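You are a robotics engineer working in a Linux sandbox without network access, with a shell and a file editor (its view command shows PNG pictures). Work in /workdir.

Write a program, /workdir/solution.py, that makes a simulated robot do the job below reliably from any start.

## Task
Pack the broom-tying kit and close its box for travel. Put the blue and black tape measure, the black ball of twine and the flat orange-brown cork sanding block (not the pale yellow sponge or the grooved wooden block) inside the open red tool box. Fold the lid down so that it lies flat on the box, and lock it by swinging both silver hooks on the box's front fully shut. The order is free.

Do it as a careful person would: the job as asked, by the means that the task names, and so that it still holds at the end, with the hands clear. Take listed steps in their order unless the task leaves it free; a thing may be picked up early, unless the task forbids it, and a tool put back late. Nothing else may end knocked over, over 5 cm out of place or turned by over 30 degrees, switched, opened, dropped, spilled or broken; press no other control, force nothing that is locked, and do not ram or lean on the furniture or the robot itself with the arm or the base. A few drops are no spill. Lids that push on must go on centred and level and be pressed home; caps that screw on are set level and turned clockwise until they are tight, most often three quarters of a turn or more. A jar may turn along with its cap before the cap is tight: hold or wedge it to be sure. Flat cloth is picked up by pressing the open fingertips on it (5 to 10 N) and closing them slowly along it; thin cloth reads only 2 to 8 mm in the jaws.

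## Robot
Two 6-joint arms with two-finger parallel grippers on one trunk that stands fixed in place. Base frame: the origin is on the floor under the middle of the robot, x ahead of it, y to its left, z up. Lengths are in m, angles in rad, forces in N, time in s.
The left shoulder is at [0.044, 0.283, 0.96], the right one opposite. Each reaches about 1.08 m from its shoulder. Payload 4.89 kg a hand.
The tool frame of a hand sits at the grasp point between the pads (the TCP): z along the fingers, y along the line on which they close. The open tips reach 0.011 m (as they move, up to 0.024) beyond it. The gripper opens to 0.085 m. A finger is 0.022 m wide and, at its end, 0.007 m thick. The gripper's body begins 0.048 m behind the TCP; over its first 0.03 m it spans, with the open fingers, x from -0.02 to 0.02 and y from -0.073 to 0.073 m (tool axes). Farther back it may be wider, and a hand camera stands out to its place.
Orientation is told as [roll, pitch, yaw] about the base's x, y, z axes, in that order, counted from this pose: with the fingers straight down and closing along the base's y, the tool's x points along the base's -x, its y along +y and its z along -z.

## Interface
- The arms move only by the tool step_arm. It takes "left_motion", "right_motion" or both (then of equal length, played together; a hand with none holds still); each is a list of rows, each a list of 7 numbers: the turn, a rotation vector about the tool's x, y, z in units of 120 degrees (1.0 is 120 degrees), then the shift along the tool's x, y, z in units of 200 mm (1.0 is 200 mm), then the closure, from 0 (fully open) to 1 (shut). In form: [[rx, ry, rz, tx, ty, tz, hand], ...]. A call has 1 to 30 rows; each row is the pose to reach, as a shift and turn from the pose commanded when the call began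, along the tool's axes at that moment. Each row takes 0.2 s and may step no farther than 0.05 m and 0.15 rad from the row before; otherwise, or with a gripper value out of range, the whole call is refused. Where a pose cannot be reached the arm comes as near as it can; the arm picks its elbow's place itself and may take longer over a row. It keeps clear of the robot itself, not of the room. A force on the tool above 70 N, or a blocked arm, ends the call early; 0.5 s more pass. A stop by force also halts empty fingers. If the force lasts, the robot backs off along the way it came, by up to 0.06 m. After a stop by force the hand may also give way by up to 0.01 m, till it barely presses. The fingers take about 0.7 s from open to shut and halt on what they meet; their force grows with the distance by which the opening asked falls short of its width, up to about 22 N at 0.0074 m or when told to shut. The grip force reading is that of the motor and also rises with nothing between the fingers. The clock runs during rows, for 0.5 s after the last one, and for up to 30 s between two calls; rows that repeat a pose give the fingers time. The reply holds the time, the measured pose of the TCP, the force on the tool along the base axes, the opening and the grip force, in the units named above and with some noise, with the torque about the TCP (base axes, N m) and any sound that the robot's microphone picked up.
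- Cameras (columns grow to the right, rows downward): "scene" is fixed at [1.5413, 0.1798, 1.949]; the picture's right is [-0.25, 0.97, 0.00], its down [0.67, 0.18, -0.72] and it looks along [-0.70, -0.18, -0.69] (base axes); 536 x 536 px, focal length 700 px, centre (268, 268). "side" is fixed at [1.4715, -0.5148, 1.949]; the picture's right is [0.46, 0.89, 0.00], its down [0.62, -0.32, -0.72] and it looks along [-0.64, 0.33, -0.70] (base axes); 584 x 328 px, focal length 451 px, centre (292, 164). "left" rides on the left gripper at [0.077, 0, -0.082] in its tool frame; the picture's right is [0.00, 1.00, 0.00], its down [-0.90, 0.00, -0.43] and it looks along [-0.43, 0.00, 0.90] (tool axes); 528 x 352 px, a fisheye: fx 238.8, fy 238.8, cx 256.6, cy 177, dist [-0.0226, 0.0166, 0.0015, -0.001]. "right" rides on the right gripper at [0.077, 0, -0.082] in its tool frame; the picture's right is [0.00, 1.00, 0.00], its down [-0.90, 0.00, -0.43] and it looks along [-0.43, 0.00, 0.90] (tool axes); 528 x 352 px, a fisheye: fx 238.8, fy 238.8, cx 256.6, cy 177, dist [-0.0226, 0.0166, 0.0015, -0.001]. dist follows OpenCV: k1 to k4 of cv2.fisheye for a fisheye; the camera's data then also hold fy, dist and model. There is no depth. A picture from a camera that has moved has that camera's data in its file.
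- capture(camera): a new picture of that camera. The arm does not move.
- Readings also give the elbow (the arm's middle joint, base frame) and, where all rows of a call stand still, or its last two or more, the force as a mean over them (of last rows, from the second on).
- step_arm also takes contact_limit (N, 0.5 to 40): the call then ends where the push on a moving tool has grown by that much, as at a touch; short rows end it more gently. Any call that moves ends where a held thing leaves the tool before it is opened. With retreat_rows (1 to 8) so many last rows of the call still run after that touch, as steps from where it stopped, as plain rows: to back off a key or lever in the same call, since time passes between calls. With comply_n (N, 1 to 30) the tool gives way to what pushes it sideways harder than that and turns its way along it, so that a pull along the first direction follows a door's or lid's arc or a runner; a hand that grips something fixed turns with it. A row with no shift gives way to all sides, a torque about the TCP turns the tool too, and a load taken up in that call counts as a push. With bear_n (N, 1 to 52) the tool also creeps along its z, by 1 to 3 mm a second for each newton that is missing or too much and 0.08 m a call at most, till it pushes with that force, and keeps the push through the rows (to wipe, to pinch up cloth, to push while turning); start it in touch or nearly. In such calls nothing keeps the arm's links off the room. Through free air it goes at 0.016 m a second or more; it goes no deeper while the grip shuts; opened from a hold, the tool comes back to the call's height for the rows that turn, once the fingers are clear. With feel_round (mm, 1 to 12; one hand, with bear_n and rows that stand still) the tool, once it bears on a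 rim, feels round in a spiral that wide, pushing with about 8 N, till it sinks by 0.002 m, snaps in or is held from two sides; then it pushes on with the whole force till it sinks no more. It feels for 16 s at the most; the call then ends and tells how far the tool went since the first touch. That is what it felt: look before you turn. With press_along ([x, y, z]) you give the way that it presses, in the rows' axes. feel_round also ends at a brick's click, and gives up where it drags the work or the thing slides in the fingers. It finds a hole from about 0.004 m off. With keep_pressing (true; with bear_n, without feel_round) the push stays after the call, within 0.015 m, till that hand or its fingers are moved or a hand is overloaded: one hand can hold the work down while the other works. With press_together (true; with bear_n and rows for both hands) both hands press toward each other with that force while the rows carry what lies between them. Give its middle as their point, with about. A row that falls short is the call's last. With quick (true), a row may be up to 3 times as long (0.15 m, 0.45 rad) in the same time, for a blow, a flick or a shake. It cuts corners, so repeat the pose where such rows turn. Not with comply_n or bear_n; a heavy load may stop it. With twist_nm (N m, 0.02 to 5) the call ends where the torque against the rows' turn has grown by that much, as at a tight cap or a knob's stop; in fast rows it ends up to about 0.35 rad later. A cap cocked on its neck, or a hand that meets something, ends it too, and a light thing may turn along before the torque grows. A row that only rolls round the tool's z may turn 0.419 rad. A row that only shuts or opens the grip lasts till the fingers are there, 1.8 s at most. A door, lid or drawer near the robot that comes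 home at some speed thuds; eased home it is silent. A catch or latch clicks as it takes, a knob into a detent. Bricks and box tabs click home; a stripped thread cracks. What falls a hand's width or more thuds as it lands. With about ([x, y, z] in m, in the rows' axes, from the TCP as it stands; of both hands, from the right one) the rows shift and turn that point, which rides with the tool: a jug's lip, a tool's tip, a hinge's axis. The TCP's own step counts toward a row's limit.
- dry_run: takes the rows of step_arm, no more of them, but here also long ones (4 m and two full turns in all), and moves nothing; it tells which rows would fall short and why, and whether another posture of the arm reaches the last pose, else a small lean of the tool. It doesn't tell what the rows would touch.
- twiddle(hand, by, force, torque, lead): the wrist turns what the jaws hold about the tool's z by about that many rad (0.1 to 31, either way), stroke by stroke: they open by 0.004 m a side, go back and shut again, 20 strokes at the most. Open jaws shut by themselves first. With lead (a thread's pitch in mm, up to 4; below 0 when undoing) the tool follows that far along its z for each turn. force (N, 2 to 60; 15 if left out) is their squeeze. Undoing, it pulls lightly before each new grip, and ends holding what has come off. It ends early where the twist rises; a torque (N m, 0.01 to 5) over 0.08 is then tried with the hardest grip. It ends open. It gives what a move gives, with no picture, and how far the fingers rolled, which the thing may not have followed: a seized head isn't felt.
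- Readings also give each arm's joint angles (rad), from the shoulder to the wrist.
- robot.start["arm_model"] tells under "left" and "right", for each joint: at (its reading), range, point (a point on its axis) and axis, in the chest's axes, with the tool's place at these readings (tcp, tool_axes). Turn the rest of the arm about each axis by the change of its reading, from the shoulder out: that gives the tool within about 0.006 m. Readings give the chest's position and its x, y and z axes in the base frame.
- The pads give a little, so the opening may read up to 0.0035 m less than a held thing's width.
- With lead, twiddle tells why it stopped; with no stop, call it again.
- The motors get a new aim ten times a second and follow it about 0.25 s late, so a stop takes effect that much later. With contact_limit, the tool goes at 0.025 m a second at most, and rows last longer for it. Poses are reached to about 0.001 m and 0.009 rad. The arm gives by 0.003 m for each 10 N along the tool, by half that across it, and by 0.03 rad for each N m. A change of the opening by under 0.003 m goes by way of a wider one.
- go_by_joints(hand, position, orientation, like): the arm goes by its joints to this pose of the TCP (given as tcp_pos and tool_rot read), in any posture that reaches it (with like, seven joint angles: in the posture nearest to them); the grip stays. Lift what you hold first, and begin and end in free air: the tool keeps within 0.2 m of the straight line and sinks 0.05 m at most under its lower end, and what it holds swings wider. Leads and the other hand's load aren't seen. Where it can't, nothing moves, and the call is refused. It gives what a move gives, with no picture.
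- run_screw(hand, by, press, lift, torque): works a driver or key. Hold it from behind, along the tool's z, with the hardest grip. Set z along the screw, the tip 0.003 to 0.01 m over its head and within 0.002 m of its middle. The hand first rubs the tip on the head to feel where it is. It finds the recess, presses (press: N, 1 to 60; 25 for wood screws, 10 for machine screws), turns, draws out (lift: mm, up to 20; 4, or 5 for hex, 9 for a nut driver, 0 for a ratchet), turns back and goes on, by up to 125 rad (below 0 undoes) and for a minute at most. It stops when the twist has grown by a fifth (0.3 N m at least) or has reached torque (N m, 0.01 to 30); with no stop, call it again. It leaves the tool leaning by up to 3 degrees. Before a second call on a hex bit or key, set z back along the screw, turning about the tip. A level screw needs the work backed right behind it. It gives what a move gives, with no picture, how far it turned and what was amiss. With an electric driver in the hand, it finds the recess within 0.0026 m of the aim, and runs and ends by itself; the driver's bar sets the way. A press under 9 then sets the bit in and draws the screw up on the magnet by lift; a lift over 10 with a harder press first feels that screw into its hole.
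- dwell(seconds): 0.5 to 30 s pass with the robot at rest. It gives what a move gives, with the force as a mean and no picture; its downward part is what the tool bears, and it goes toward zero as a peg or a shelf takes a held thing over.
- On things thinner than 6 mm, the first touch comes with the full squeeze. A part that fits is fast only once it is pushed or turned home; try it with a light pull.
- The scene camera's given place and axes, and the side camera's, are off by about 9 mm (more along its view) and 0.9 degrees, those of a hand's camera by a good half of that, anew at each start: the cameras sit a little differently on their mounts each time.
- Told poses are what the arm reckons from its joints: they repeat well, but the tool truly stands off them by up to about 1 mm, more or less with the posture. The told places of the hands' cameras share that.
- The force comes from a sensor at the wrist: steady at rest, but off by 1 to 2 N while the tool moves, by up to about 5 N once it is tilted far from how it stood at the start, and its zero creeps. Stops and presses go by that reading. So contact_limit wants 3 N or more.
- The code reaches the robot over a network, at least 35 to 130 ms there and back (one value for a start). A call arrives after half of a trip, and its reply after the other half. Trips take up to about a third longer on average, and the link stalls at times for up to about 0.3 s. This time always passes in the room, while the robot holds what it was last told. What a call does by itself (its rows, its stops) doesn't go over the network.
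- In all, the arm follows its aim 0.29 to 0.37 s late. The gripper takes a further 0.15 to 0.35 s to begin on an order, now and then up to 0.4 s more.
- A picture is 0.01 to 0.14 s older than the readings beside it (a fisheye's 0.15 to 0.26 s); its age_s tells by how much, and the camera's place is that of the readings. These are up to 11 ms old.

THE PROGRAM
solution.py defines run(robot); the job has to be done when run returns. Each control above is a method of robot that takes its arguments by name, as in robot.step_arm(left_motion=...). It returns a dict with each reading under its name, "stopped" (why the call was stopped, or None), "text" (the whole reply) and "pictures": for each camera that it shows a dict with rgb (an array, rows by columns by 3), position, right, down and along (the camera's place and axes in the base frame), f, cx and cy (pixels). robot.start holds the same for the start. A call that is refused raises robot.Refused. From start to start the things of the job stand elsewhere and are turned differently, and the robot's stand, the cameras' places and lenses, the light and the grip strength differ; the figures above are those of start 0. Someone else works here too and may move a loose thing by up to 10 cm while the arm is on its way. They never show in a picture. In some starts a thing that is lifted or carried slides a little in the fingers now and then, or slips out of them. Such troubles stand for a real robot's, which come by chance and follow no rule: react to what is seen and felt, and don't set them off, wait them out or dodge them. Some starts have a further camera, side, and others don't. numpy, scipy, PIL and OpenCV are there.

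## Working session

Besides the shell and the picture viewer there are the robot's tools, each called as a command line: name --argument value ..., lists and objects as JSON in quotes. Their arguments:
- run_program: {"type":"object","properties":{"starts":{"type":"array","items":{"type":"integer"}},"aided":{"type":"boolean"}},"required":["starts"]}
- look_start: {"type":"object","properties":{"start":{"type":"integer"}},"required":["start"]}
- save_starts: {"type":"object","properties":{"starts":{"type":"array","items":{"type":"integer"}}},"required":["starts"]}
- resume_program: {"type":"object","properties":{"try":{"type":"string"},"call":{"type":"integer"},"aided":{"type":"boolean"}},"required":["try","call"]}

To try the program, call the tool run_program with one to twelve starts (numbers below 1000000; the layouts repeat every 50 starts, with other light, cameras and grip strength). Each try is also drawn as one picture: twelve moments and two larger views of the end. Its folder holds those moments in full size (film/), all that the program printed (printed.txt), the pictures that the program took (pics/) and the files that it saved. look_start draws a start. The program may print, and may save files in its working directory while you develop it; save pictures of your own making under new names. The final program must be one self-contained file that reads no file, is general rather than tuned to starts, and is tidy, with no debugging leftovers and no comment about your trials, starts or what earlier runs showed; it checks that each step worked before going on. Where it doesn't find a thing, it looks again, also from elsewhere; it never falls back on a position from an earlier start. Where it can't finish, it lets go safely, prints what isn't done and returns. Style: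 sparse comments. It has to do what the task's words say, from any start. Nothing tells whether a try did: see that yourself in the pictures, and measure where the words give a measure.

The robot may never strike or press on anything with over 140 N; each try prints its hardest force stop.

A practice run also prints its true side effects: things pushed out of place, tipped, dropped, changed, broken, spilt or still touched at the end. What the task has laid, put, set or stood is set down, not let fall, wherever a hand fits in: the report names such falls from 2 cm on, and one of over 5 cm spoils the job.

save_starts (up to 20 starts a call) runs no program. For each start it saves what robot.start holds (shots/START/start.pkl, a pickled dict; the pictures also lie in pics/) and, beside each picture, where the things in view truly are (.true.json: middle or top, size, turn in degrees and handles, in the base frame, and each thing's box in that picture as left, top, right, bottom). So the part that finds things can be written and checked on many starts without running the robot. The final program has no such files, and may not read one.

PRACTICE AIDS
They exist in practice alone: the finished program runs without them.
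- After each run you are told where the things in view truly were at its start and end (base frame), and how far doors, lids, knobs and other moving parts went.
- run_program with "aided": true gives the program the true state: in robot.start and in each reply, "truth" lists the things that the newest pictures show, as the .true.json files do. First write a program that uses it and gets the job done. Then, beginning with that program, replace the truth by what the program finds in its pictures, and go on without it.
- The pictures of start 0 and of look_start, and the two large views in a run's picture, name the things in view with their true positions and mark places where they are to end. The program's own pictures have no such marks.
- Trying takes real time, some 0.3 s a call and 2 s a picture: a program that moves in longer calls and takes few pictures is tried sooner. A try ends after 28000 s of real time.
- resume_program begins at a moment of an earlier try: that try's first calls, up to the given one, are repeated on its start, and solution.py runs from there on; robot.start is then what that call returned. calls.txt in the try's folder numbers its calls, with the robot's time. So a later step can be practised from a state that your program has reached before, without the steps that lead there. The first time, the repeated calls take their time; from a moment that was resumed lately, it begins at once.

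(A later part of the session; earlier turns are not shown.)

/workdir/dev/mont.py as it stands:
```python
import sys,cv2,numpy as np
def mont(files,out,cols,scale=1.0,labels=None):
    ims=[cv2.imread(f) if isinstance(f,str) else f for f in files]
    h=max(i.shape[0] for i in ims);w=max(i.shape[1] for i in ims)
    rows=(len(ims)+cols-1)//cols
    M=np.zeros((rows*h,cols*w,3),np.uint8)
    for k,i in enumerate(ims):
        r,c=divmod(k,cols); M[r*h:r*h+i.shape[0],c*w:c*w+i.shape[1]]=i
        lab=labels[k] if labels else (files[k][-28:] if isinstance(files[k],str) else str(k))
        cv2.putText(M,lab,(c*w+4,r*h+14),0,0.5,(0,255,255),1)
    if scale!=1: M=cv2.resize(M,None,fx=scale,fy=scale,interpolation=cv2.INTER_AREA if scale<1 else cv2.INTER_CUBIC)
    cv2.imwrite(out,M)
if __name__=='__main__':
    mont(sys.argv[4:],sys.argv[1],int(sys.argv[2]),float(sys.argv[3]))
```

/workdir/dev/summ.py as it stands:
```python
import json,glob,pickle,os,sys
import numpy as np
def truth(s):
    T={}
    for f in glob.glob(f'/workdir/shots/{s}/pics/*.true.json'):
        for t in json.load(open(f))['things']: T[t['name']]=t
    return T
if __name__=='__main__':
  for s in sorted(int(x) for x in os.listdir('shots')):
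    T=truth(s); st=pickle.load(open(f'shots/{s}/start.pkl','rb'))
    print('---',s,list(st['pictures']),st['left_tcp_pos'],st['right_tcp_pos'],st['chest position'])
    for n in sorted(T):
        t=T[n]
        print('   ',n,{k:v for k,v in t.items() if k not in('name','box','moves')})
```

```bash
cd /workdir; python3 dev/mont.py view/a.png 3 1 shots/{0,1,2,3,4,5,6,7,8,9,10,11}/pics/000_side.png; cat > dev/lay.py <<'E'
import sys; sys.path.insert(0,'dev')
from summ import *
import cv2
M=np.full((900,1400,3),255,np.uint8)
def P(x,y): return (int(900-y*1200),int(450+ (x)*1200))
for s in range(40):
    T=truth(s); st=pickle.load(open(f'shots/{s}/start.pkl','rb'))
    b=np.array(T['tool box']['centre'])
    print(s,b,T['tool box']['yaw'],T['tool box']['size'],T['tool box lid']['now'],T['left tool box latch']['now'],T['right tool box latch']['now'],'side' in st['pictures'],[ (n[:4],np.round(np.array(T[n]['centre'])-b,3)[:2].tolist(),T[n]['size'],T[n]['tilt']) for n in ('tape measure','ball of twine','sanding block') if n in T], [n for n in T if n not in ('tape measure','ball of twine','sanding block','tool box','tool box lid','left tool box latch','right tool box latch') and 'drill' not in n])
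    for n,c in (('tape measure',(255,0,0)),('ball of twine',(0,0,0)),('sanding block',(0,128,255)),('tool box',(0,0,255)),('cordless drill',(128,0,128))):
        if n not in T: continue
        t=T[n];p=np.array(t['centre'])-b;a=np.radians(t['yaw']);u=np.array([np.cos(a),np.sin(a)]);v=np.array([-u[1],u[0]])
        pts=[P(*(p[:2]+i*u*t['size'][0]/2+j*v*t['size'][1]/2)) for i,j in((1,1),(1,-1),(-1,-1),(-1,1))]
        if n=='ball of twine': cv2.circle(M,P(*p[:2]),int(.0365*1200),c,1)
        else: cv2.polylines(M,[np.array(pts)],True,c,1)
        cv2.putText(M,str(s),P(*p[:2]),0,0.4,c,1)
cv2.imwrite('view/b.png',cv2.flip(M,-1)[::-1,::-1])
E
sed -i 's/def P(x,y): .*/def P(x,y): return (int(400-y*1200),int(400-x*1200))/' dev/lay.py; python3 dev/lay.py
```

```text
0 [0.752 0.15  0.922] -90.0 [0.4, 0.209, 0.124] 105.0 60.0 60.0 True [('tape', [-0.052, -0.369], [0.072, 0.032, 0.067], 1), ('ball', [-0.141, -0.626], [0.073, 0.073, 0.07], 0), ('sand', [0.059, -0.343], [0.11, 0.062, 0.03], 0)] []
1 [0.752 0.15  0.922] -90.0 [0.4, 0.209, 0.124] 105.0 60.0 60.0 True [('tape', [-0.109, -0.491], [0.072, 0.032, 0.067], 1), ('ball', [-0.182, -0.34], [0.073, 0.073, 0.07], 0), ('sand', [-0.209, -0.165], [0.11, 0.062, 0.03], 0)] []
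2 [0.702 0.1   0.922] -90.0 [0.4, 0.209, 0.124] 105.0 60.0 60.0 True [('tape', [-0.025, -0.336], [0.072, 0.032, 0.067], 1), ('ball', [-0.206, -0.625], [0.073, 0.073, 0.07], 0), ('sand', [-0.184, -0.233], [0.11, 0.062, 0.03], 0)] []
3 [0.702 0.2   0.922] -90.0 [0.4, 0.209, 0.124] 105.0 60.0 60.0 True [('tape', [0.029, -0.311], [0.072, 0.032, 0.067], 1), ('ball', [-0.194, -0.465], [0.073, 0.073, 0.07], 0), ('sand', [-0.141, -0.311], [0.11, 0.062, 0.03], 0)] []
4 [0.752 0.1   0.922] -90.0 [0.4, 0.209, 0.124] 105.0 60.0 60.0 True [('tape', [-0.148, -0.448], [0.072, 0.032, 0.067], 1), ('ball', [-0.075, -0.603], [0.073, 0.073, 0.07], 0), ('sand', [-0.171, -0.351], [0.11, 0.062, 0.03], 0)] []
5 [0.752 0.1   0.922] -90.0 [0.4, 0.209, 0.124] 105.0 60.0 60.0 True [('tape', [-0.02, -0.361], [0.072, 0.032, 0.067], 1), ('ball', [-0.102, -0.512], [0.073, 0.073, 0.07], 0), ('sand', [0.071, -0.294], [0.11, 0.062, 0.03], 0)] []
6 [0.652 0.2   0.922] -90.0 [0.4, 0.209, 0.124] 105.0 60.0 60.0 True [('tape', [-0.055, -0.332], [0.072, 0.032, 0.067], 1), ('ball', [-0.102, -0.467], [0.073, 0.073, 0.07], 0), ('sand', [-0.205, -0.24], [0.11, 0.062, 0.03], 0)] []
7 [0.652 0.1   0.922] -90.0 [0.4, 0.209, 0.124] 105.0 60.0 60.0 True [('tape', [-0.085, -0.395], [0.072, 0.032, 0.067], 1), ('ball', [-0.158, -0.488], [0.073, 0.073, 0.07], 0), ('sand', [-0.021, -0.291], [0.11, 0.062, 0.03], 0)] []
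8 [0.752 0.15  0.922] -90.0 [0.4, 0.209, 0.124] 105.0 60.0 60.0 True [('tape', [0.012, -0.342], [0.072, 0.032, 0.067], 1), ('ball', [-0.224, -0.427], [0.073, 0.073, 0.07], 0), ('sand', [-0.148, -0.266], [0.11, 0.062, 0.03], 0)] []
9 [0.652 0.2   0.922] -90.0 [0.4, 0.209, 0.124] 105.0 60.0 60.0 True [('tape', [-0.169, -0.177], [0.072, 0.032, 0.067], 1), ('ball', [-0.125, -0.583], [0.073, 0.073, 0.07], 0), ('sand', [-0.161, -0.441], [0.11, 0.062, 0.03], 0)] []
10 [0.652 0.2   0.922] -90.0 [0.4, 0.209, 0.124] 105.0 60.0 60.0 True [('tape', [-0.005, -0.366], [0.072, 0.032, 0.067], 1), ('ball', [-0.156, -0.491], [0.073, 0.073, 0.07], 0), ('sand', [-0.186, -0.247], [0.11, 0.062, 0.03], 0)] []
11 [0.652 0.15  0.922] -90.0 [0.4, 0.209, 0.124] 105.0 60.0 60.0 True [('tape', [-0.035, -0.328], [0.072, 0.032, 0.067], 1), ('ball', [-0.135, -0.66], [0.073, 0.073, 0.07], 0), ('sand', [-0.136, -0.44], [0.11, 0.062, 0.03], 0)] []
12 [0.702 0.1   0.922] -90.0 [0.4, 0.209, 0.124] 105.0 60.0 60.0 True [('tape', [-0.223, -0.242], [0.072, 0.032, 0.067], 1), ('ball', [-0.139, -0.534], [0.073, 0.073, 0.07], 0), ('sand', [-0.114, -0.285], [0.11, 0.062, 0.03], 0)] []
13 [0.702 0.15  0.922] -90.0 [0.4, 0.209, 0.124] 105.0 60.0 60.0 True [('tape', [-0.195, -0.203], [0.072, 0.032, 0.067], 1), ('ball', [-0.162, -0.607], [0.073, 0.073, 0.07], 0), ('sand', [-0.069, -0.51], [0.11, 0.062, 0.03], 0)] []
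14 [0.752 0.2   0.922] -90.0 [0.4, 0.209, 0.124] 105.0 60.0 60.0 True [('tape', [0.048, -0.358], [0.072, 0.032, 0.067], 1), ('ball', [-0.047, -0.309], [0.073, 0.073, 0.07], 0), ('sand', [-0.174, -0.257], [0.11, 0.062, 0.03], 0)] []
15 [0.652 0.15  0.922] -90.0 [0.4, 0.209, 0.124] 105.0 60.0 60.0 True [('tape', [-0.049, -0.251], [0.072, 0.032, 0.067], 1), ('ball', [-0.206, -0.596], [0.073, 0.073, 0.07], 0), ('sand', [-0.078, -0.439], [0.11, 0.062, 0.03], 0)] []
16 [0.652 0.15  0.922] -90.0 [0.4, 0.209, 0.124] 105.0 60.0 60.0 True [('tape', [0.006, -0.315], [0.072, 0.032, 0.067], 1), ('ball', [-0.11, -0.596], [0.073, 0.073, 0.07], 0), ('sand', [-0.141, -0.428], [0.11, 0.062, 0.03], 0)] []
17 [0.702 0.15  0.922] -90.0 [0.4, 0.209, 0.124] 105.0 60.0 60.0 True [('tape', [-0.209, -0.158], [0.072, 0.032, 0.067], 1), ('ball', [-0.128, -0.588], [0.073, 0.073, 0.07], 0), ('sand', [-0.163, -0.389], [0.11, 0.062, 0.03], 0)] []
18 [0.652 0.1   0.922] -90.0 [0.4, 0.209, 0.124] 105.0 60.0 60.0 True [('tape', [-0.027, -0.442], [0.072, 0.032, 0.067], 1), ('ball', [-0.161, -0.556], [0.073, 0.073, 0.07], 0), ('sand', [-0.147, -0.33], [0.11, 0.062, 0.03], 0)] []
19 [0.652 0.15  0.922] -90.0 [0.4, 0.209, 0.124] 105.0 60.0 60.0 True [('tape', [0.093, -0.264], [0.072, 0.032, 0.067], 1), ('ball', [-0.039, -0.624], [0.073, 0.073, 0.07], 0), ('sand', [-0.207, -0.184], [0.11, 0.062, 0.03], 0)] []
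20 [0.752 0.15  0.922] -90.0 [0.4, 0.209, 0.124] 105.0 60.0 60.0 True [('tape', [-0.23, -0.387], [0.072, 0.032, 0.067], 1), ('ball', [-0.173, -0.595], [0.073, 0.073, 0.07], 0), ('sand', [-0.188, -0.158], [0.11, 0.062, 0.03], 0)] []
21 [0.702 0.1   0.922] -90.0 [0.4, 0.209, 0.124] 105.0 60.0 60.0 True [('tape', [-0.115, -0.293], [0.072, 0.032, 0.067], 1), ('ball', [-0.178, -0.659], [0.073, 0.073, 0.07], 0), ('sand', [-0.167, -0.127], [0.11, 0.062, 0.03], 0)] []
22 [0.698 0.213 0.922] -91.0 [0.4, 0.209, 0.124] 105.0 60.0 60.0 True [('tape', [-0.208, -0.545], [0.072, 0.032, 0.067], 1), ('ball', [-0.121, -0.701], [0.073, 0.073, 0.07], 0), ('sand', [-0.208, -0.165], [0.11, 0.062, 0.03], 0)] []
23 [0.752 0.1   0.922] -90.0 [0.4, 0.209, 0.124] 105.0 60.0 60.0 True [('tape', [0.101, -0.262], [0.072, 0.032, 0.067], 1), ('ball', [-0.074, -0.531], [0.073, 0.073, 0.07], 0), ('sand', [-0.201, -0.16], [0.11, 0.062, 0.03], 0)] []
24 [0.652 0.15  0.922] -90.0 [0.4, 0.209, 0.124] 105.0 60.0 60.0 True [('tape', [-0.169, -0.178], [0.072, 0.032, 0.067], 1), ('ball', [0.009, -0.277], [0.073, 0.073, 0.07], 0), ('sand', [-0.118, -0.278], [0.11, 0.062, 0.03], 0)] []
25 [0.752 0.15  0.922] -90.0 [0.4, 0.209, 0.124] 105.0 60.0 60.0 True [('tape', [0.031, -0.309], [0.072, 0.032, 0.067], 1), ('ball', [0.029, -0.393], [0.073, 0.073, 0.07], 0), ('sand', [-0.096, -0.327], [0.11, 0.062, 0.03], 0)] []
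26 [0.652 0.15  0.922] -90.0 [0.4, 0.209, 0.124] 105.0 60.0 60.0 True [('tape', [0.062, -0.386], [0.072, 0.032, 0.067], 1), ('ball', [-0.16, -0.415], [0.073, 0.073, 0.07], 0), ('sand', [-0.207, -0.272], [0.11, 0.062, 0.03], 0)] []
27 [0.759 0.16  0.922] -92.0 [0.4, 0.209, 0.124] 105.0 60.0 60.0 True [('tape', [-0.037, -0.521], [0.072, 0.032, 0.067], 1), ('ball', [-0.181, -0.653], [0.073, 0.073, 0.07], 0), ('sand', [-0.085, -0.382], [0.11, 0.062, 0.03], 0)] []
28 [0.702 0.2   0.922] -90.0 [0.4, 0.209, 0.124] 105.0 60.0 60.0 True [('tape', [-0.05, -0.444], [0.072, 0.032, 0.067], 1), ('ball', [-0.207, -0.479], [0.073, 0.073, 0.07], 0), ('sand', [-0.122, -0.267], [0.11, 0.062, 0.03], 0)] []
29 [0.684 0.249 0.922] -93.0 [0.4, 0.209, 0.124] 105.0 60.0 60.0 True [('tape', [-0.036, -0.302], [0.072, 0.032, 0.067], 1), ('ball', [-0.004, -0.396], [0.073, 0.073, 0.07], 0), ('sand', [-0.206, -0.364], [0.11, 0.062, 0.03], 0)] []
30 [0.652 0.2   0.922] -90.0 [0.4, 0.209, 0.124] 105.0 60.0 60.0 True [('tape', [0.04, -0.392], [0.072, 0.032, 0.067], 1), ('ball', [-0.194, -0.349], [0.073, 0.073, 0.07], 0), ('sand', [-0.174, -0.179], [0.11, 0.062, 0.03], 0)] []
31 [0.702 0.15  0.922] -90.0 [0.4, 0.209, 0.124] 105.0 60.0 60.0 True [('tape', [-0.138, -0.444], [0.072, 0.032, 0.067], 1), ('ball', [-0.091, -0.668], [0.073, 0.073, 0.07], 0), ('sand', [0.0, -0.276], [0.11, 0.062, 0.03], 0)] []
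32 [0.652 0.15  0.922] -90.0 [0.4, 0.209, 0.124] 105.0 60.0 60.0 True [('tape', [0.064, -0.24], [0.072, 0.032, 0.067], 1), ('ball', [-0.217, -0.543], [0.073, 0.073, 0.07], 0), ('sand', [-0.12, -0.319], [0.11, 0.062, 0.03], 0)] []
33 [0.652 0.15  0.922] -90.0 [0.4, 0.209, 0.124] 105.0 60.0 60.0 True [('tape', [-0.173, -0.337], [0.072, 0.032, 0.067], 1), ('ball', [-0.045, -0.669], [0.073, 0.073, 0.07], 0), ('sand', [-0.179, -0.113], [0.11, 0.062, 0.03], 0)] []
34 [0.752 0.1   0.922] -90.0 [0.4, 0.209, 0.124] 105.0 60.0 60.0 True [('tape', [0.003, -0.372], [0.072, 0.032, 0.067], 1), ('ball', [-0.136, -0.483], [0.073, 0.073, 0.07], 0), ('sand', [-0.174, -0.064], [0.11, 0.062, 0.03], 0)] []
35 [0.652 0.15  0.922] -90.0 [0.4, 0.209, 0.124] 105.0 60.0 60.0 True [('tape', [0.049, -0.255], [0.072, 0.032, 0.067], 1), ('ball', [-0.058, -0.367], [0.073, 0.073, 0.07], 0), ('sand', [-0.2, -0.238], [0.11, 0.062, 0.03], 0)] []
36 [0.752 0.15  0.922] -90.0 [0.4, 0.209, 0.124] 105.0 60.0 60.0 True [('tape', [-0.092, -0.494], [0.072, 0.032, 0.067], 1), ('ball', [-0.208, -0.535], [0.073, 0.073, 0.07], 0), ('sand', [-0.195, -0.333], [0.11, 0.062, 0.03], 0)] []
37 [0.702 0.15  0.922] -90.0 [0.4, 0.209, 0.124] 105.0 60.0 60.0 True [('tape', [0.117, -0.286], [0.072, 0.032, 0.067], 1), ('ball', [-0.188, -0.34], [0.073, 0.073, 0.07], 0), ('sand', [-0.183, -0.104], [0.11, 0.062, 0.03], 0)] []
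38 [0.744 0.202 0.922] -92.0 [0.4, 0.209, 0.124] 105.0 60.0 60.0 True [('tape', [-0.214, -0.21], [0.072, 0.032, 0.067], 1), ('ball', [-0.262, -0.64], [0.073, 0.073, 0.07], 0), ('sand', [-0.238, -0.373], [0.11, 0.062, 0.03], 0)] []
39 [0.752 0.15  0.922] -90.0 [0.4, 0.209, 0.124] 105.0 60.0 60.0 True [('tape', [-0.027, -0.335], [0.072, 0.032, 0.067], 1), ('ball', [-0.145, -0.473], [0.073, 0.073, 0.07], 0), ('sand', [-0.206, -0.171], [0.11, 0.062, 0.03], 0)] []
```

View /workdir/view/a.png

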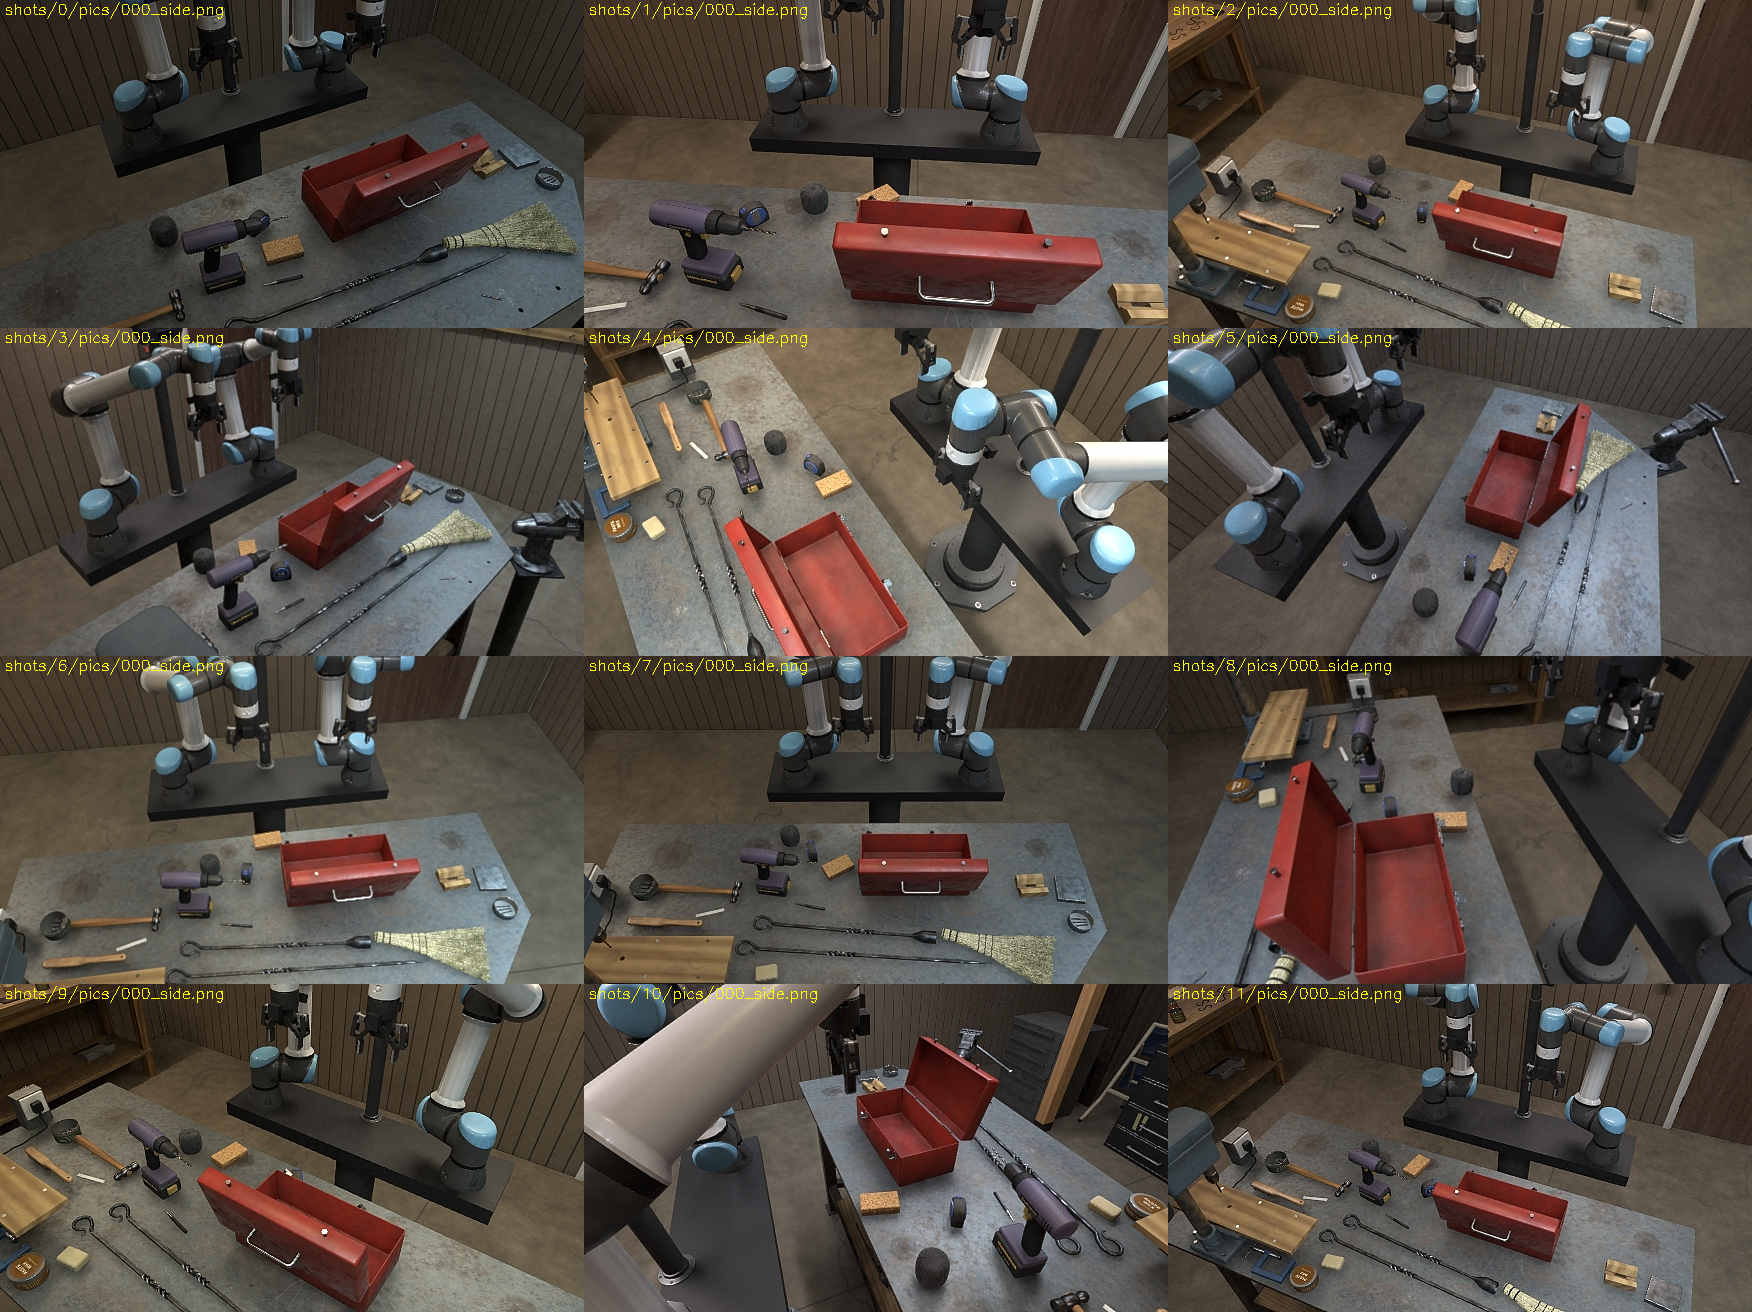

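View /workdir/view/b.png

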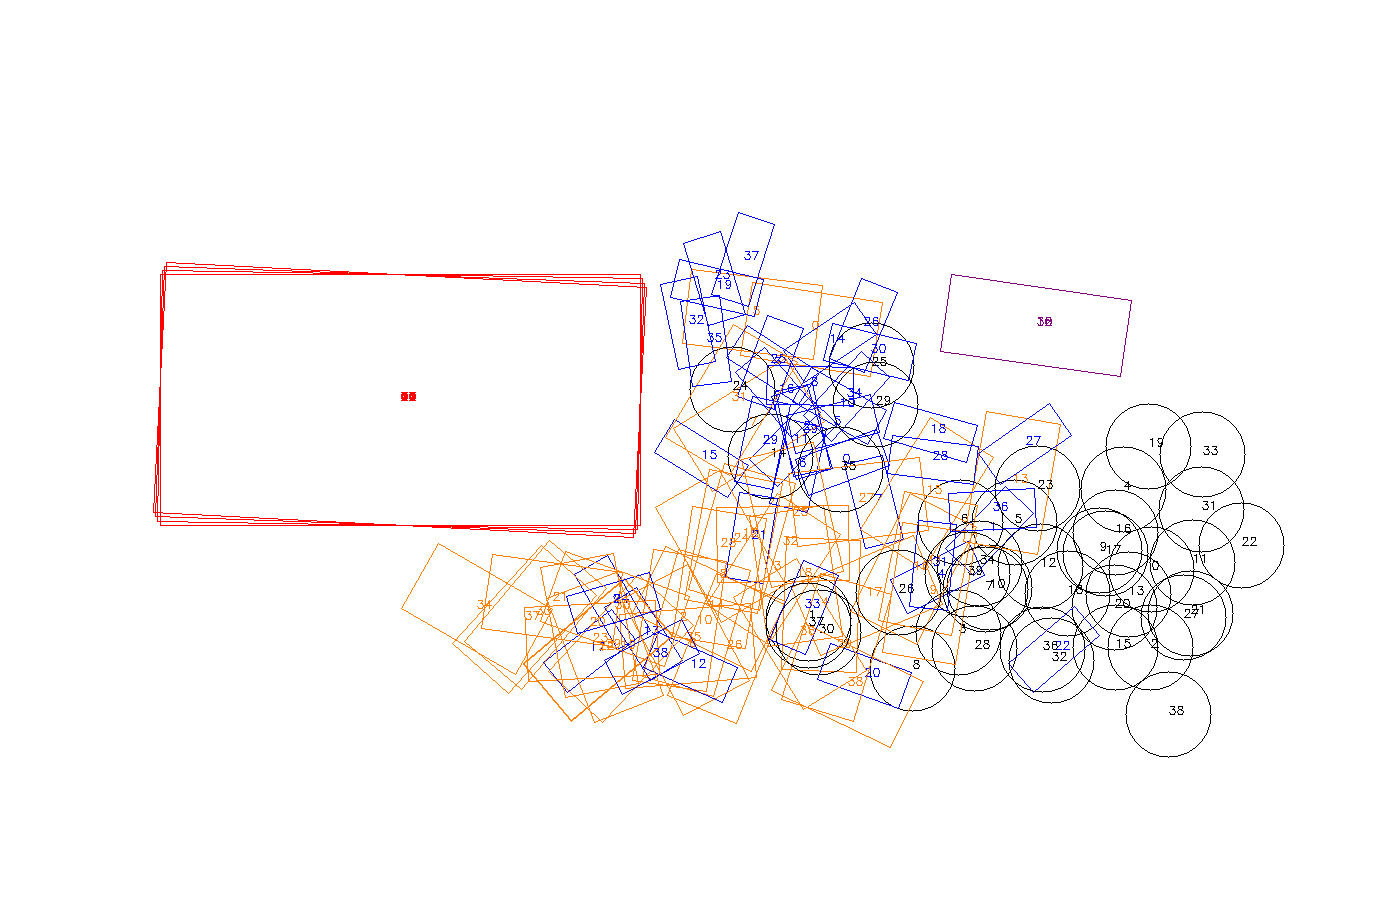

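```bash
cd /workdir; cat > dev/base.py <<'E'
import numpy as np, cv2, pickle, time
from scipy.spatial.transform import Rotation as Rot

R0 = np.diag([-1.0, 1.0, -1.0])
def rpy(r=0.0, p=0.0, y=0.0):
    return Rot.from_euler('xyz', [r, p, y]).as_matrix() @ R0
def to_rpy(R):
    return Rot.from_matrix(R @ R0).as_euler('xyz')

class Bot:
    def __init__(s, robot):
        s.r = robot; s.last = robot.start; s.grip = {'left': 0.0, 'right': 0.0}; s.log = []
    def pose(s, h):
        return np.array(s.last[h + '_tcp_pos'], float), rpy(*s.last[h + '_tool_rot'])
    def rows(s, h, way, grip, step, turn):
        p0, Q0 = s.pose(h); out = []; p, Q = p0, Q0
        for p1, Q1 in way:
            p1 = np.asarray(p1, float)
            rv = Rot.from_matrix(Q.T @ Q1).as_rotvec()
            n = max(1, int(np.ceil(max(np.linalg.norm(p1 - p) / step, np.linalg.norm(rv) / turn))))
            for k in range(1, n + 1):
                out.append((p + (p1 - p) * k / n, Q @ Rot.from_rotvec(rv * k / n).as_matrix()))
            p, Q = p1, Q1
        return out
    def send(s, h, poses, grip, **kw):
        p0, Q0 = s.pose(h)
        rows = [list(Rot.from_matrix(Q0.T @ Q).as_rotvec() / (2 * np.pi / 3)) + list(Q0.T @ (p - p0) / 0.2) + [grip] for p, Q in poses]
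        s.last = s.r.step_arm(**{h + '_motion': [[float(x) for x in r] for r in rows]}, **kw)
        s.log.append(s.last)
        return s.last
    def move(s, h, way, grip=None, step=0.04, turn=0.12, **kw):
        if grip is not None: s.grip[h] = grip
        poses = s.rows(h, way, s.grip[h], step, turn)
        for i in range(0, len(poses), 20):
            r = s.send(h, poses[i:i + 20], s.grip[h], **kw)
            if r['stopped']: print('STOP', r['stopped']); break
        return r
    def cap(s, c):
        r = s.r.capture(camera=c); s.log.append(r); return r['pictures'][c]
E
cat dev/base.py > solution.py; cat >> solution.py <<'E'
def run(robot):
    b = Bot(robot)
    r = b.move('left', [((0.5, 0.15, 1.2), rpy())])
    print(r['text']); print({k: (v if k!='pictures' else list(v)) for k, v in r.items() if k!='text'})
    r=robot.capture(camera='left'); print(r['text']); print(list(r))
    b.move('right', [((0.45, -0.35, 1.25), rpy())])
    for p, R in [((0.58, 0.24, 1.03), rpy(0, -0.5, 0)), ((0.57, 0.24, 0.93), rpy(0, -0.9, 0)), ((0.57, 0.0, 0.93), rpy(0, -0.9, 0)),((0.55, 0.12, 1.05), rpy(0, -0.5, 0)),((0.72, 0.15, 1.12), rpy(0, -0.5, 0)),((0.72, 0.15, 1.3), rpy(0, 0, 0)),((0.9, 0.15, 1.3), rpy(0, 0.3, 0))]:
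        r = b.move('left', [(p, R)]); print(r['text']); b.cap('left')
    print(robot.dry_run(left_motion=[[0,0,0,-1,0,0,0]])['text'])
    print(robot.dry_run(left_motion=[[0,0,0,0.1,0,0,0]]))
    b.move('left', [((0.5, 0.3, 1.3), rpy())])
    for p, R in [((0.6, -0.3, 1.25), rpy(0, 0.3, 0)),((0.62, -0.25, 1.1), rpy(0, 0, 0)),((0.68, -0.22, 1.0), rpy(0, 0, 0)),((0.6, -0.46, 1.02), rpy(0, 0, 0))]:
        r = b.move('right', [(p, R)]); b.cap('right')
    b.move('right', [((0.6, -0.46, 1.2), rpy())])
    b.move('right', [((0.5, -0.1, 1.25), rpy())])
    b.move('left', [((0.5, 0.12, 1.25), rpy(-1.1, 0, 0))]); b.cap('left'); b.cap('scene'); b.cap('side')
    b.move('right', [((0.5, -0.1, 1.25), rpy(0,0,1.57))]); b.cap('left')
    b.move('right', [((0.5, -0.1, 1.25), rpy(0,0,1.57))]*5,grip=1); b.cap('left'); b.cap('right')
E
```

```text
(no output)
```

run_program --starts '[0]' --aided true

```text
start 0: the program ran to its end; ended at 40 s after 39 calls; force stops 0; side effects: none; picture: runs/003_start0/film.png
truly, at the start (base frame, m): tape measure middle [0.7, -0.219, 0.893], turned -70.0 degrees; tool box middle [0.752, 0.15, 0.922], turned -90.0 degrees; ball of twine middle [0.611, -0.476, 0.895], turned 174.0 degrees; sanding block middle [0.811, -0.193, 0.875], turned -99.0 degrees; tool box lid middle [0.914, 0.15, 1.07], turned to 105.0 degrees (shut 0.0, open 105.0); left tool box latch middle [0.642, 0.242, 0.955], turned to 60.0 degrees (shut 0.0, open 60.0); right tool box latch middle [0.642, 0.002, 0.955], turned to 60.0 degrees (shut 0.0, open 60.0); drill chuck middle [0.827, -0.281, 1.058], turned to 0.0 degrees (shut 0.0, open 360.0)
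truly, at the end (base frame, m): tape measure middle [0.7, -0.219, 0.893], turned -70.0 degrees; tool box middle [0.752, 0.15, 0.922], turned -90.0 degrees; ball of twine middle [0.611, -0.476, 0.895], turned 174.0 degrees; sanding block middle [0.811, -0.193, 0.875], turned -99.0 degrees; tool box lid middle [0.914, 0.15, 1.07], turned to 105.0 degrees (shut 0.0, open 105.0); left tool box latch middle [0.642, 0.242, 0.955], turned to 60.0 degrees (shut 0.0, open 60.0); right tool box latch middle [0.642, 0.002, 0.955], turned to 60.0 degrees (shut 0.0, open 60.0); drill chuck middle [0.827, -0.281, 1.058], turned to 0.0 degrees (shut 0.0, open 360.0)
truly, parts that move: tool box lid turns from 0 (shut) to 105 (open) degrees: 105 at the start, 105 to 105 on the way, 105 at the end; left tool box latch turns from 0 (shut) to 60 (open) degrees: 60 at the start, 60 to 60 on the way, 60 at the end; right tool box latch turns from 0 (shut) to 60 (open) degrees: 60 at the start, 60 to 60 on the way, 60 at the end; drill chuck turns from 0 (shut) to 360 (open) degrees: 0 at the start, 0 to 0 on the way, 0 at the end; drill direction switch slides from -5 (shut) to 5 (open) mm: 5 at the start, 5 to 5 on the way, 5 at the end; drill trigger slides from 0 (shut) to 8 (open) mm: -0 at the start, -0 to -0 on the way, -0 at the end; drill battery release latch turns from 0 (shut) to 14 (open) degrees: -0 at the start, -0 to -0 on the way, -0 at the end
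ft_force: [-0.5, 0.0, -0.1]
right_moment: [0.01, -0.08, 0.04]
right_grip_width: 0.0851
right_grasp_force: 0.1
right_joint angles: [-0.168, -0.239, 0.0, 1.499, 1.258, 1.571, -0.171]
right_elbow: [-0.0378, -0.3959, 1.373]
left joints allow a turn about the tool's z of: [3.142, -2.793]
chest position: [-0.0001, -0.0002, 0.96]
chest axes: [[1.0, 0.0, 0.0], [0.0, 1.0, 0.0], [0.0, 0.0, 1.0]]
left hand would fall short: row 1 (row 1: joint 3 at its end (1 is at the shoulder); short by 0.198 m and 0.0 rad; no clear posture reaches the last pose from here)
{'stopped': None, 'text': 'every row is in reach', 'every row is in reach': '', 'truth': [{'name': 'tape measure', 'centre': [0.7, -0.219, 0.893], 'size': [0.072, 0.032, 0.067], 'yaw': -70.0, 'tilt': 1, 'foot_top_z': [0.86, 0.927]}, {'name': 'tool box', 'centre': [0.752, 0.15, 0.922], 'size': [0.4, 0.209, 0.124], 'yaw': -90.0, 'tilt': 0, 'foot_top_z': [0.86, 0.984]}, {'name': 'ball of twine', 'centre': [0.611, -0.476, 0.895], 'size': [0.073, 0.073, 0.07], 'yaw': 174.0, 'tilt': 0, 'foot_top_z': [0.86, 0.93]}, {'name': 'sanding block', 'centre': [0.811, -0.193, 0.875], 'size': [0.11, 0.062, 0.03], 'yaw': -99.0, 'tilt': 0, 'foot_top_z': [0.86, 0.89]}, {'name': 'tool box lid', 'centre': [0.914, 0.15, 1.07], 'handles': [[0.955, 0.15, 1.058]], 'moves': 'turns', 'axis': [0.0, 1.0, 0.0], 'pivot': [0.852, 0.15, 0.98], 'now': 105.0, 'shut_open': [0.0, 105.0]}, {'name': 'left tool box latch', 'centre': [0.642, 0.242, 0.955], 'handles': [[0.632, 0.219, 0.963]], 'moves': 'turns', 'axis': [1.0, 0.0, 0.0], 'pivot': [0.644, 0.27, 0.945], 'now': 60.0, 'shut_open': [0.0, 60.0]}, {'name': 'right tool box latch', 'centre': [0.642, 0.002, 0.955], 'handles': [[0.632, -0.021, 0.963]], 'moves': 'turns', 'axis': [1.0, 0.0, 0.0], 'pivot': [0.644, 0.03,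 0.945], 'now': 60.0, 'shut_open': [0.0, 60.0]}, {'name': 'drill direction switch', 'centre': [0.809, -0.379, 1.024], 'moves': 'slides', 'axis': [-0.99, 0.14, 0.0], 'now': 0.005, 'shut_open': [-0.005, 0.005]}, {'name': 'drill chuck', 'centre': [0.827, -0.281, 1.058], 'moves': 'turns', 'axis': [0.14, 0.99, 0.0], 'pivot': [0.824, -0.304, 1.058], 'now': 0.0, 'shut_open': [0.0, 360.0]}, {'name': 'drill trigger', 'centre': [0.817, -0.357, 1.015], 'moves': 'slides', 'axis': [-0.14, -0.99, 0.0], 'now': -0.0, 'shut_open': [0.0, 0.008]}, {'name': 'cordless drill', 'centre': [0.814, -0.38, 0.998], 'size': [0.151, 0.064, 0.179], 'yaw': 82.0, 'tilt': 180, 'foot_top_z': [0.908, 1.087]}], 'pictures': {}}
```

```bash
cd /workdir; ls -R runs/003_start0 | head -80; head -60 runs/003_start0/printed.txt; cat runs/003_start0/calls.txt
```

```text
runs/003_start0:
calls.txt
film
film.png
pics
printed.txt
solution.py

runs/003_start0/film:
00_0s.png
01_6s.png
02_6s.png
03_14s.png
04_19s.png
05_26s.png
06_26s.png
07_34s.png
08_34s.png
09_39s.png
10_39s.png
11_40s.png

runs/003_start0/pics:
000_left.json
000_left.png
000_right.json
000_right.png
000_scene.json
000_scene.png
000_side.json
000_side.png
002_left.json
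002_left.png
005_left.json
005_left.png
008_left.json
008_left.png
010_left.json
010_left.png
012_left.json
012_left.png
015_left.json
015_left.png
017_left.json
017_left.png
019_left.json
019_left.png
025_right.json
025_right.png
027_right.json
027_right.png
029_right.json
029_right.png
032_right.json
032_right.png
037_left.json
037_left.png
038_scene.json
038_scene.png
039_side.json
039_side.png
041_left.json
041_left.png
044_left.json
044_left.png
045_right.json
045_right.png
clock: 1.4
left_tcp_pos: [0.4998, 0.1497, 1.1997]
left_tool_rot: [0.002, 0.002, 0.0]
left_ft_force: [0.1, 0.2, 0.4]
left_moment: [-0.05, 0.02, -0.03]
left_grip_width: 0.0851
left_grasp_force: 0.0
left_joint angles: [0.288, 0.026, 0.0, 1.398, 1.422, 1.573, 0.288]
left_elbow: [0.0691, 0.4099, 1.385]
right_tcp_pos: [0.4284, -0.2035, 1.242]
right_tool_rot: [0.0, 0.002, 0.004]
right_ft_force: [-0.2, 0.0, -0.1]
right_moment: [0.01, -0.04, 0.02]
right_grip_width: 0.0851
right_grasp_force: 0.0
right_joint angles: [0.213, -0.168, 0.0, 1.466, 1.295, 1.571, 0.209]
right_elbow: [-0.011, -0.4283, 1.379]
left joints allow a turn about the tool's z of: [3.316, -2.618]
chest position: [-0.0001, -0.0002, 0.96]
chest axes: [[1.0, 0.0, 0.0], [0.0, 1.0, 0.0], [0.0, 0.0, 1.0]]
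{'stopped': None, 'clock': 1.4, 'left_tcp_pos': [0.4998, 0.1497, 1.1997], 'left_tool_rot': [0.002, 0.002, 0.0], 'left_ft_force': [0.1, 0.2, 0.4], 'left_moment': [-0.05, 0.02, -0.03], 'left_grip_width': 0.0851, 'left_grasp_force': 0.0, 'left_joint angles': [0.288, 0.026, 0.0, 1.398, 1.422, 1.573, 0.288], 'left_elbow': [0.0691, 0.4099, 1.385], 'right_tcp_pos': [0.4284, -0.2035, 1.242], 'right_tool_rot': [0.0, 0.002, 0.004], 'right_ft_force': [-0.2, 0.0, -0.1], 'right_moment': [0.01, -0.04, 0.02], 'right_grip_width': 0.0851, 'right_grasp_force': 0.0, 'right_joint angles': [0.213, -0.168, 0.0, 1.466, 1.295, 1.571, 0.209], 'right_elbow': [-0.011, -0.4283, 1.379], "left joints allow a turn about the tool's z of": [3.316, -2.618], 'chest position': [-0.0001, -0.0002, 0.96], 'chest axes': [[1.0, 0.0, 0.0], [0.0, 1.0, 0.0], [0.0, 0.0, 1.0]], 'truth': [{'name': 'tape measure', 'centre': [0.7, -0.219, 0.893], 'size': [0.072, 0.032, 0.067], 'yaw': -70.0, 'tilt': 1, 'foot_top_z': [0.86, 0.927]}, {'name': 'tool box', 'centre': [0.752, 0.15, 0.922], 'size': [0.4, 0.209, 0.124], 'yaw': -90.0, 'tilt': 0, 'foot_top_z': [0.86, 0.984]}, {'name': 'ball of twine', 'centre': [0.611, -0.476, 0.895], 'size': [0.073, 0.073, 0.07], 'yaw': 174.0, 'tilt': 0, 'foot_top_z': [0.86, 0.93]}, {'name': 'sanding block', 'centre': [0.811, -0.193, 0.875], 'size': [0.11, 0.062, 0.03], 'yaw': -99.0, 'tilt': 0, 'foot_top_z': [0.86, 0.89]}, {'name': 'tool box lid', 'centre': [0.914, 0.15, 1.07], 'handles': [[0.955, 0.15, 1.058]], 'moves': 'turns', 'axis': [0.0, 1.0, 0.0], 'pivot': [0.852, 0.15, 0.98], 'now': 105.0, 'shut_open': [0.0, 105.0]}, {'name': 'left tool box latch', 'centre': [0.642, 0.242, 0.955], 'handles': [[0.632, 0.219, 0.963]], 'moves': 'turns', 'axis': [1.0, 0.0, 0.0], 'pivot': [0.644, 0.27, 0.945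], 'now': 60.0, 'shut_open': [0.0, 60.0]}, {'name': 'right tool box latch', 'centre': [0.642, 0.002, 0.955], 'handles': [[0.632, -0.021, 0.963]], 'moves': 'turns', 'axis': [1.0, 0.0, 0.0], 'pivot': [0.644, 0.03, 0.945], 'now': 60.0, 'shut_open': [0.0, 60.0]}, {'name': 'drill chuck', 'centre': [0.827, -0.281, 1.058], 'moves': 'turns', 'axis': [0.14, 0.99, 0.0], 'pivot': [0.824, -0.304, 1.058], 'now': 0.0, 'shut_open': [0.0, 360.0]}], 'pictures': []}
taken
['stopped', 'text', 'taken', 'truth', 'pictures']
clock: 4.9
left_tcp_pos: [0.5802, 0.2405, 1.0302]
left_tool_rot: [0.002, -0.499, -0.003]
left_ft_force: [-0.4, -0.5, 0.1]
left_moment: [0.06, -0.04, 0.03]
left_grip_width: 0.0851
left_grasp_force: 0.0
left_joint angles: [0.11, -0.023, 0.0, 2.098, 2.573, 1.623, 0.093]
left_elbow: [0.0498, 0.4141, 1.385]
right_tcp_pos: [0.4495, -0.35, 1.25]
right_tool_rot: [0.0, 0.001, 0.003]
right_ft_force: [0.4, 0.2, 0.3]
right_moment: [-0.03, 0.04, 0.04]
right_grip_width: 0.0851
right_grasp_force: 0.0
right_joint angles: [-0.168, -0.239, 0.0, 1.499, 1.258, 1.571, -0.171]
right_elbow: [-0.0378, -0.3959, 1.373]
left joints allow a turn about the tool's z of: [3.142, -2.967]
chest position: [-0.0001, -0.0002, 0.96]
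chest axes: [[1.0, 0.0, 0.0], [0.0, 1.0, 0.0], [0.0, 0.0, 1.0]]
clock: 6.5
left_tcp_pos: [0.5698, 0.2395, 0.9298]
left_tool_rot: [-0.002, -0.899, 0.003]
left_ft_force: [-0.6, -1.7, 1.1]
left_moment: [0.16, 0.09, 0.21]
left_grip_width: 0.0851
left_grasp_force: 0.1
left_joint angles: [0.141, 0.311, 0.0, 2.438, 3.643, 1.682, 0.091]
left_elbow: [0.1869, 0.3951, 1.3648]
right_tcp_pos: [0.4496, -0.3501, 1.2499]
right_tool_rot: [0.0, 0.001, 0.003]
right_ft_force: [-0.7, 0.1, 0.4]
right_moment: [-0.01, -0.11, 0.02]
right_grip_width: 0.0851
right_grasp_force: 0.1
right_joint angles: [-0.168, -0.239, 0.0, 1.499, 1.258, 1.571, -0.171]
right_elbow: [-0.0378, -0.3959, 1.373]
1 1.4 s step_arm
2 1.4 s capture
3 2.9 s step_arm
4 4.9 s step_arm
5 4.9 s capture
6 6.5 s step_arm
7 6.5 s capture
8 8.4 s step_arm
9 8.5 s capture
10 11.2 s step_arm
11 11.2 s capture
12 13.9 s step_arm
13 13.9 s capture
14 16.0 s step_arm
15 16.1 s capture
16 17.0 s step_arm
17 17.0 s capture
18 17.1 s dry_run
19 17.2 s dry_run
20 19.4 s step_arm
21 21.0 s step_arm
22 21.0 s capture
23 22.6 s step_arm
24 22.6 s capture
25 24.1 s step_arm
26 24.2 s capture
27 26.5 s step_arm
28 26.6 s capture
29 28.3 s step_arm
30 31.0 s step_arm
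31 33.9 s step_arm
32 34.0 s capture
33 34.0 s capture
34 34.1 s capture
35 37.7 s step_arm
36 37.7 s capture
37 39.5 s step_arm
38 39.5 s capture
39 39.6 s capture
```

```bash
cd /workdir; P=runs/003_start0/pics; python3 dev/mont.py view/a.png 2 1.8 $P/{008,010,012,015}_left.png;  python3 dev/mont.py view/b.png 2 1.8 $P/{017,019}_left.png $P/{025,027,029,032}_right.png; python3 dev/mont.py view/c.png 2 1.8 $P/{037,041,044}_left.png $P/045_right.png $P/038_scene.png $P/039_side.png
```

```text
(no output)
```

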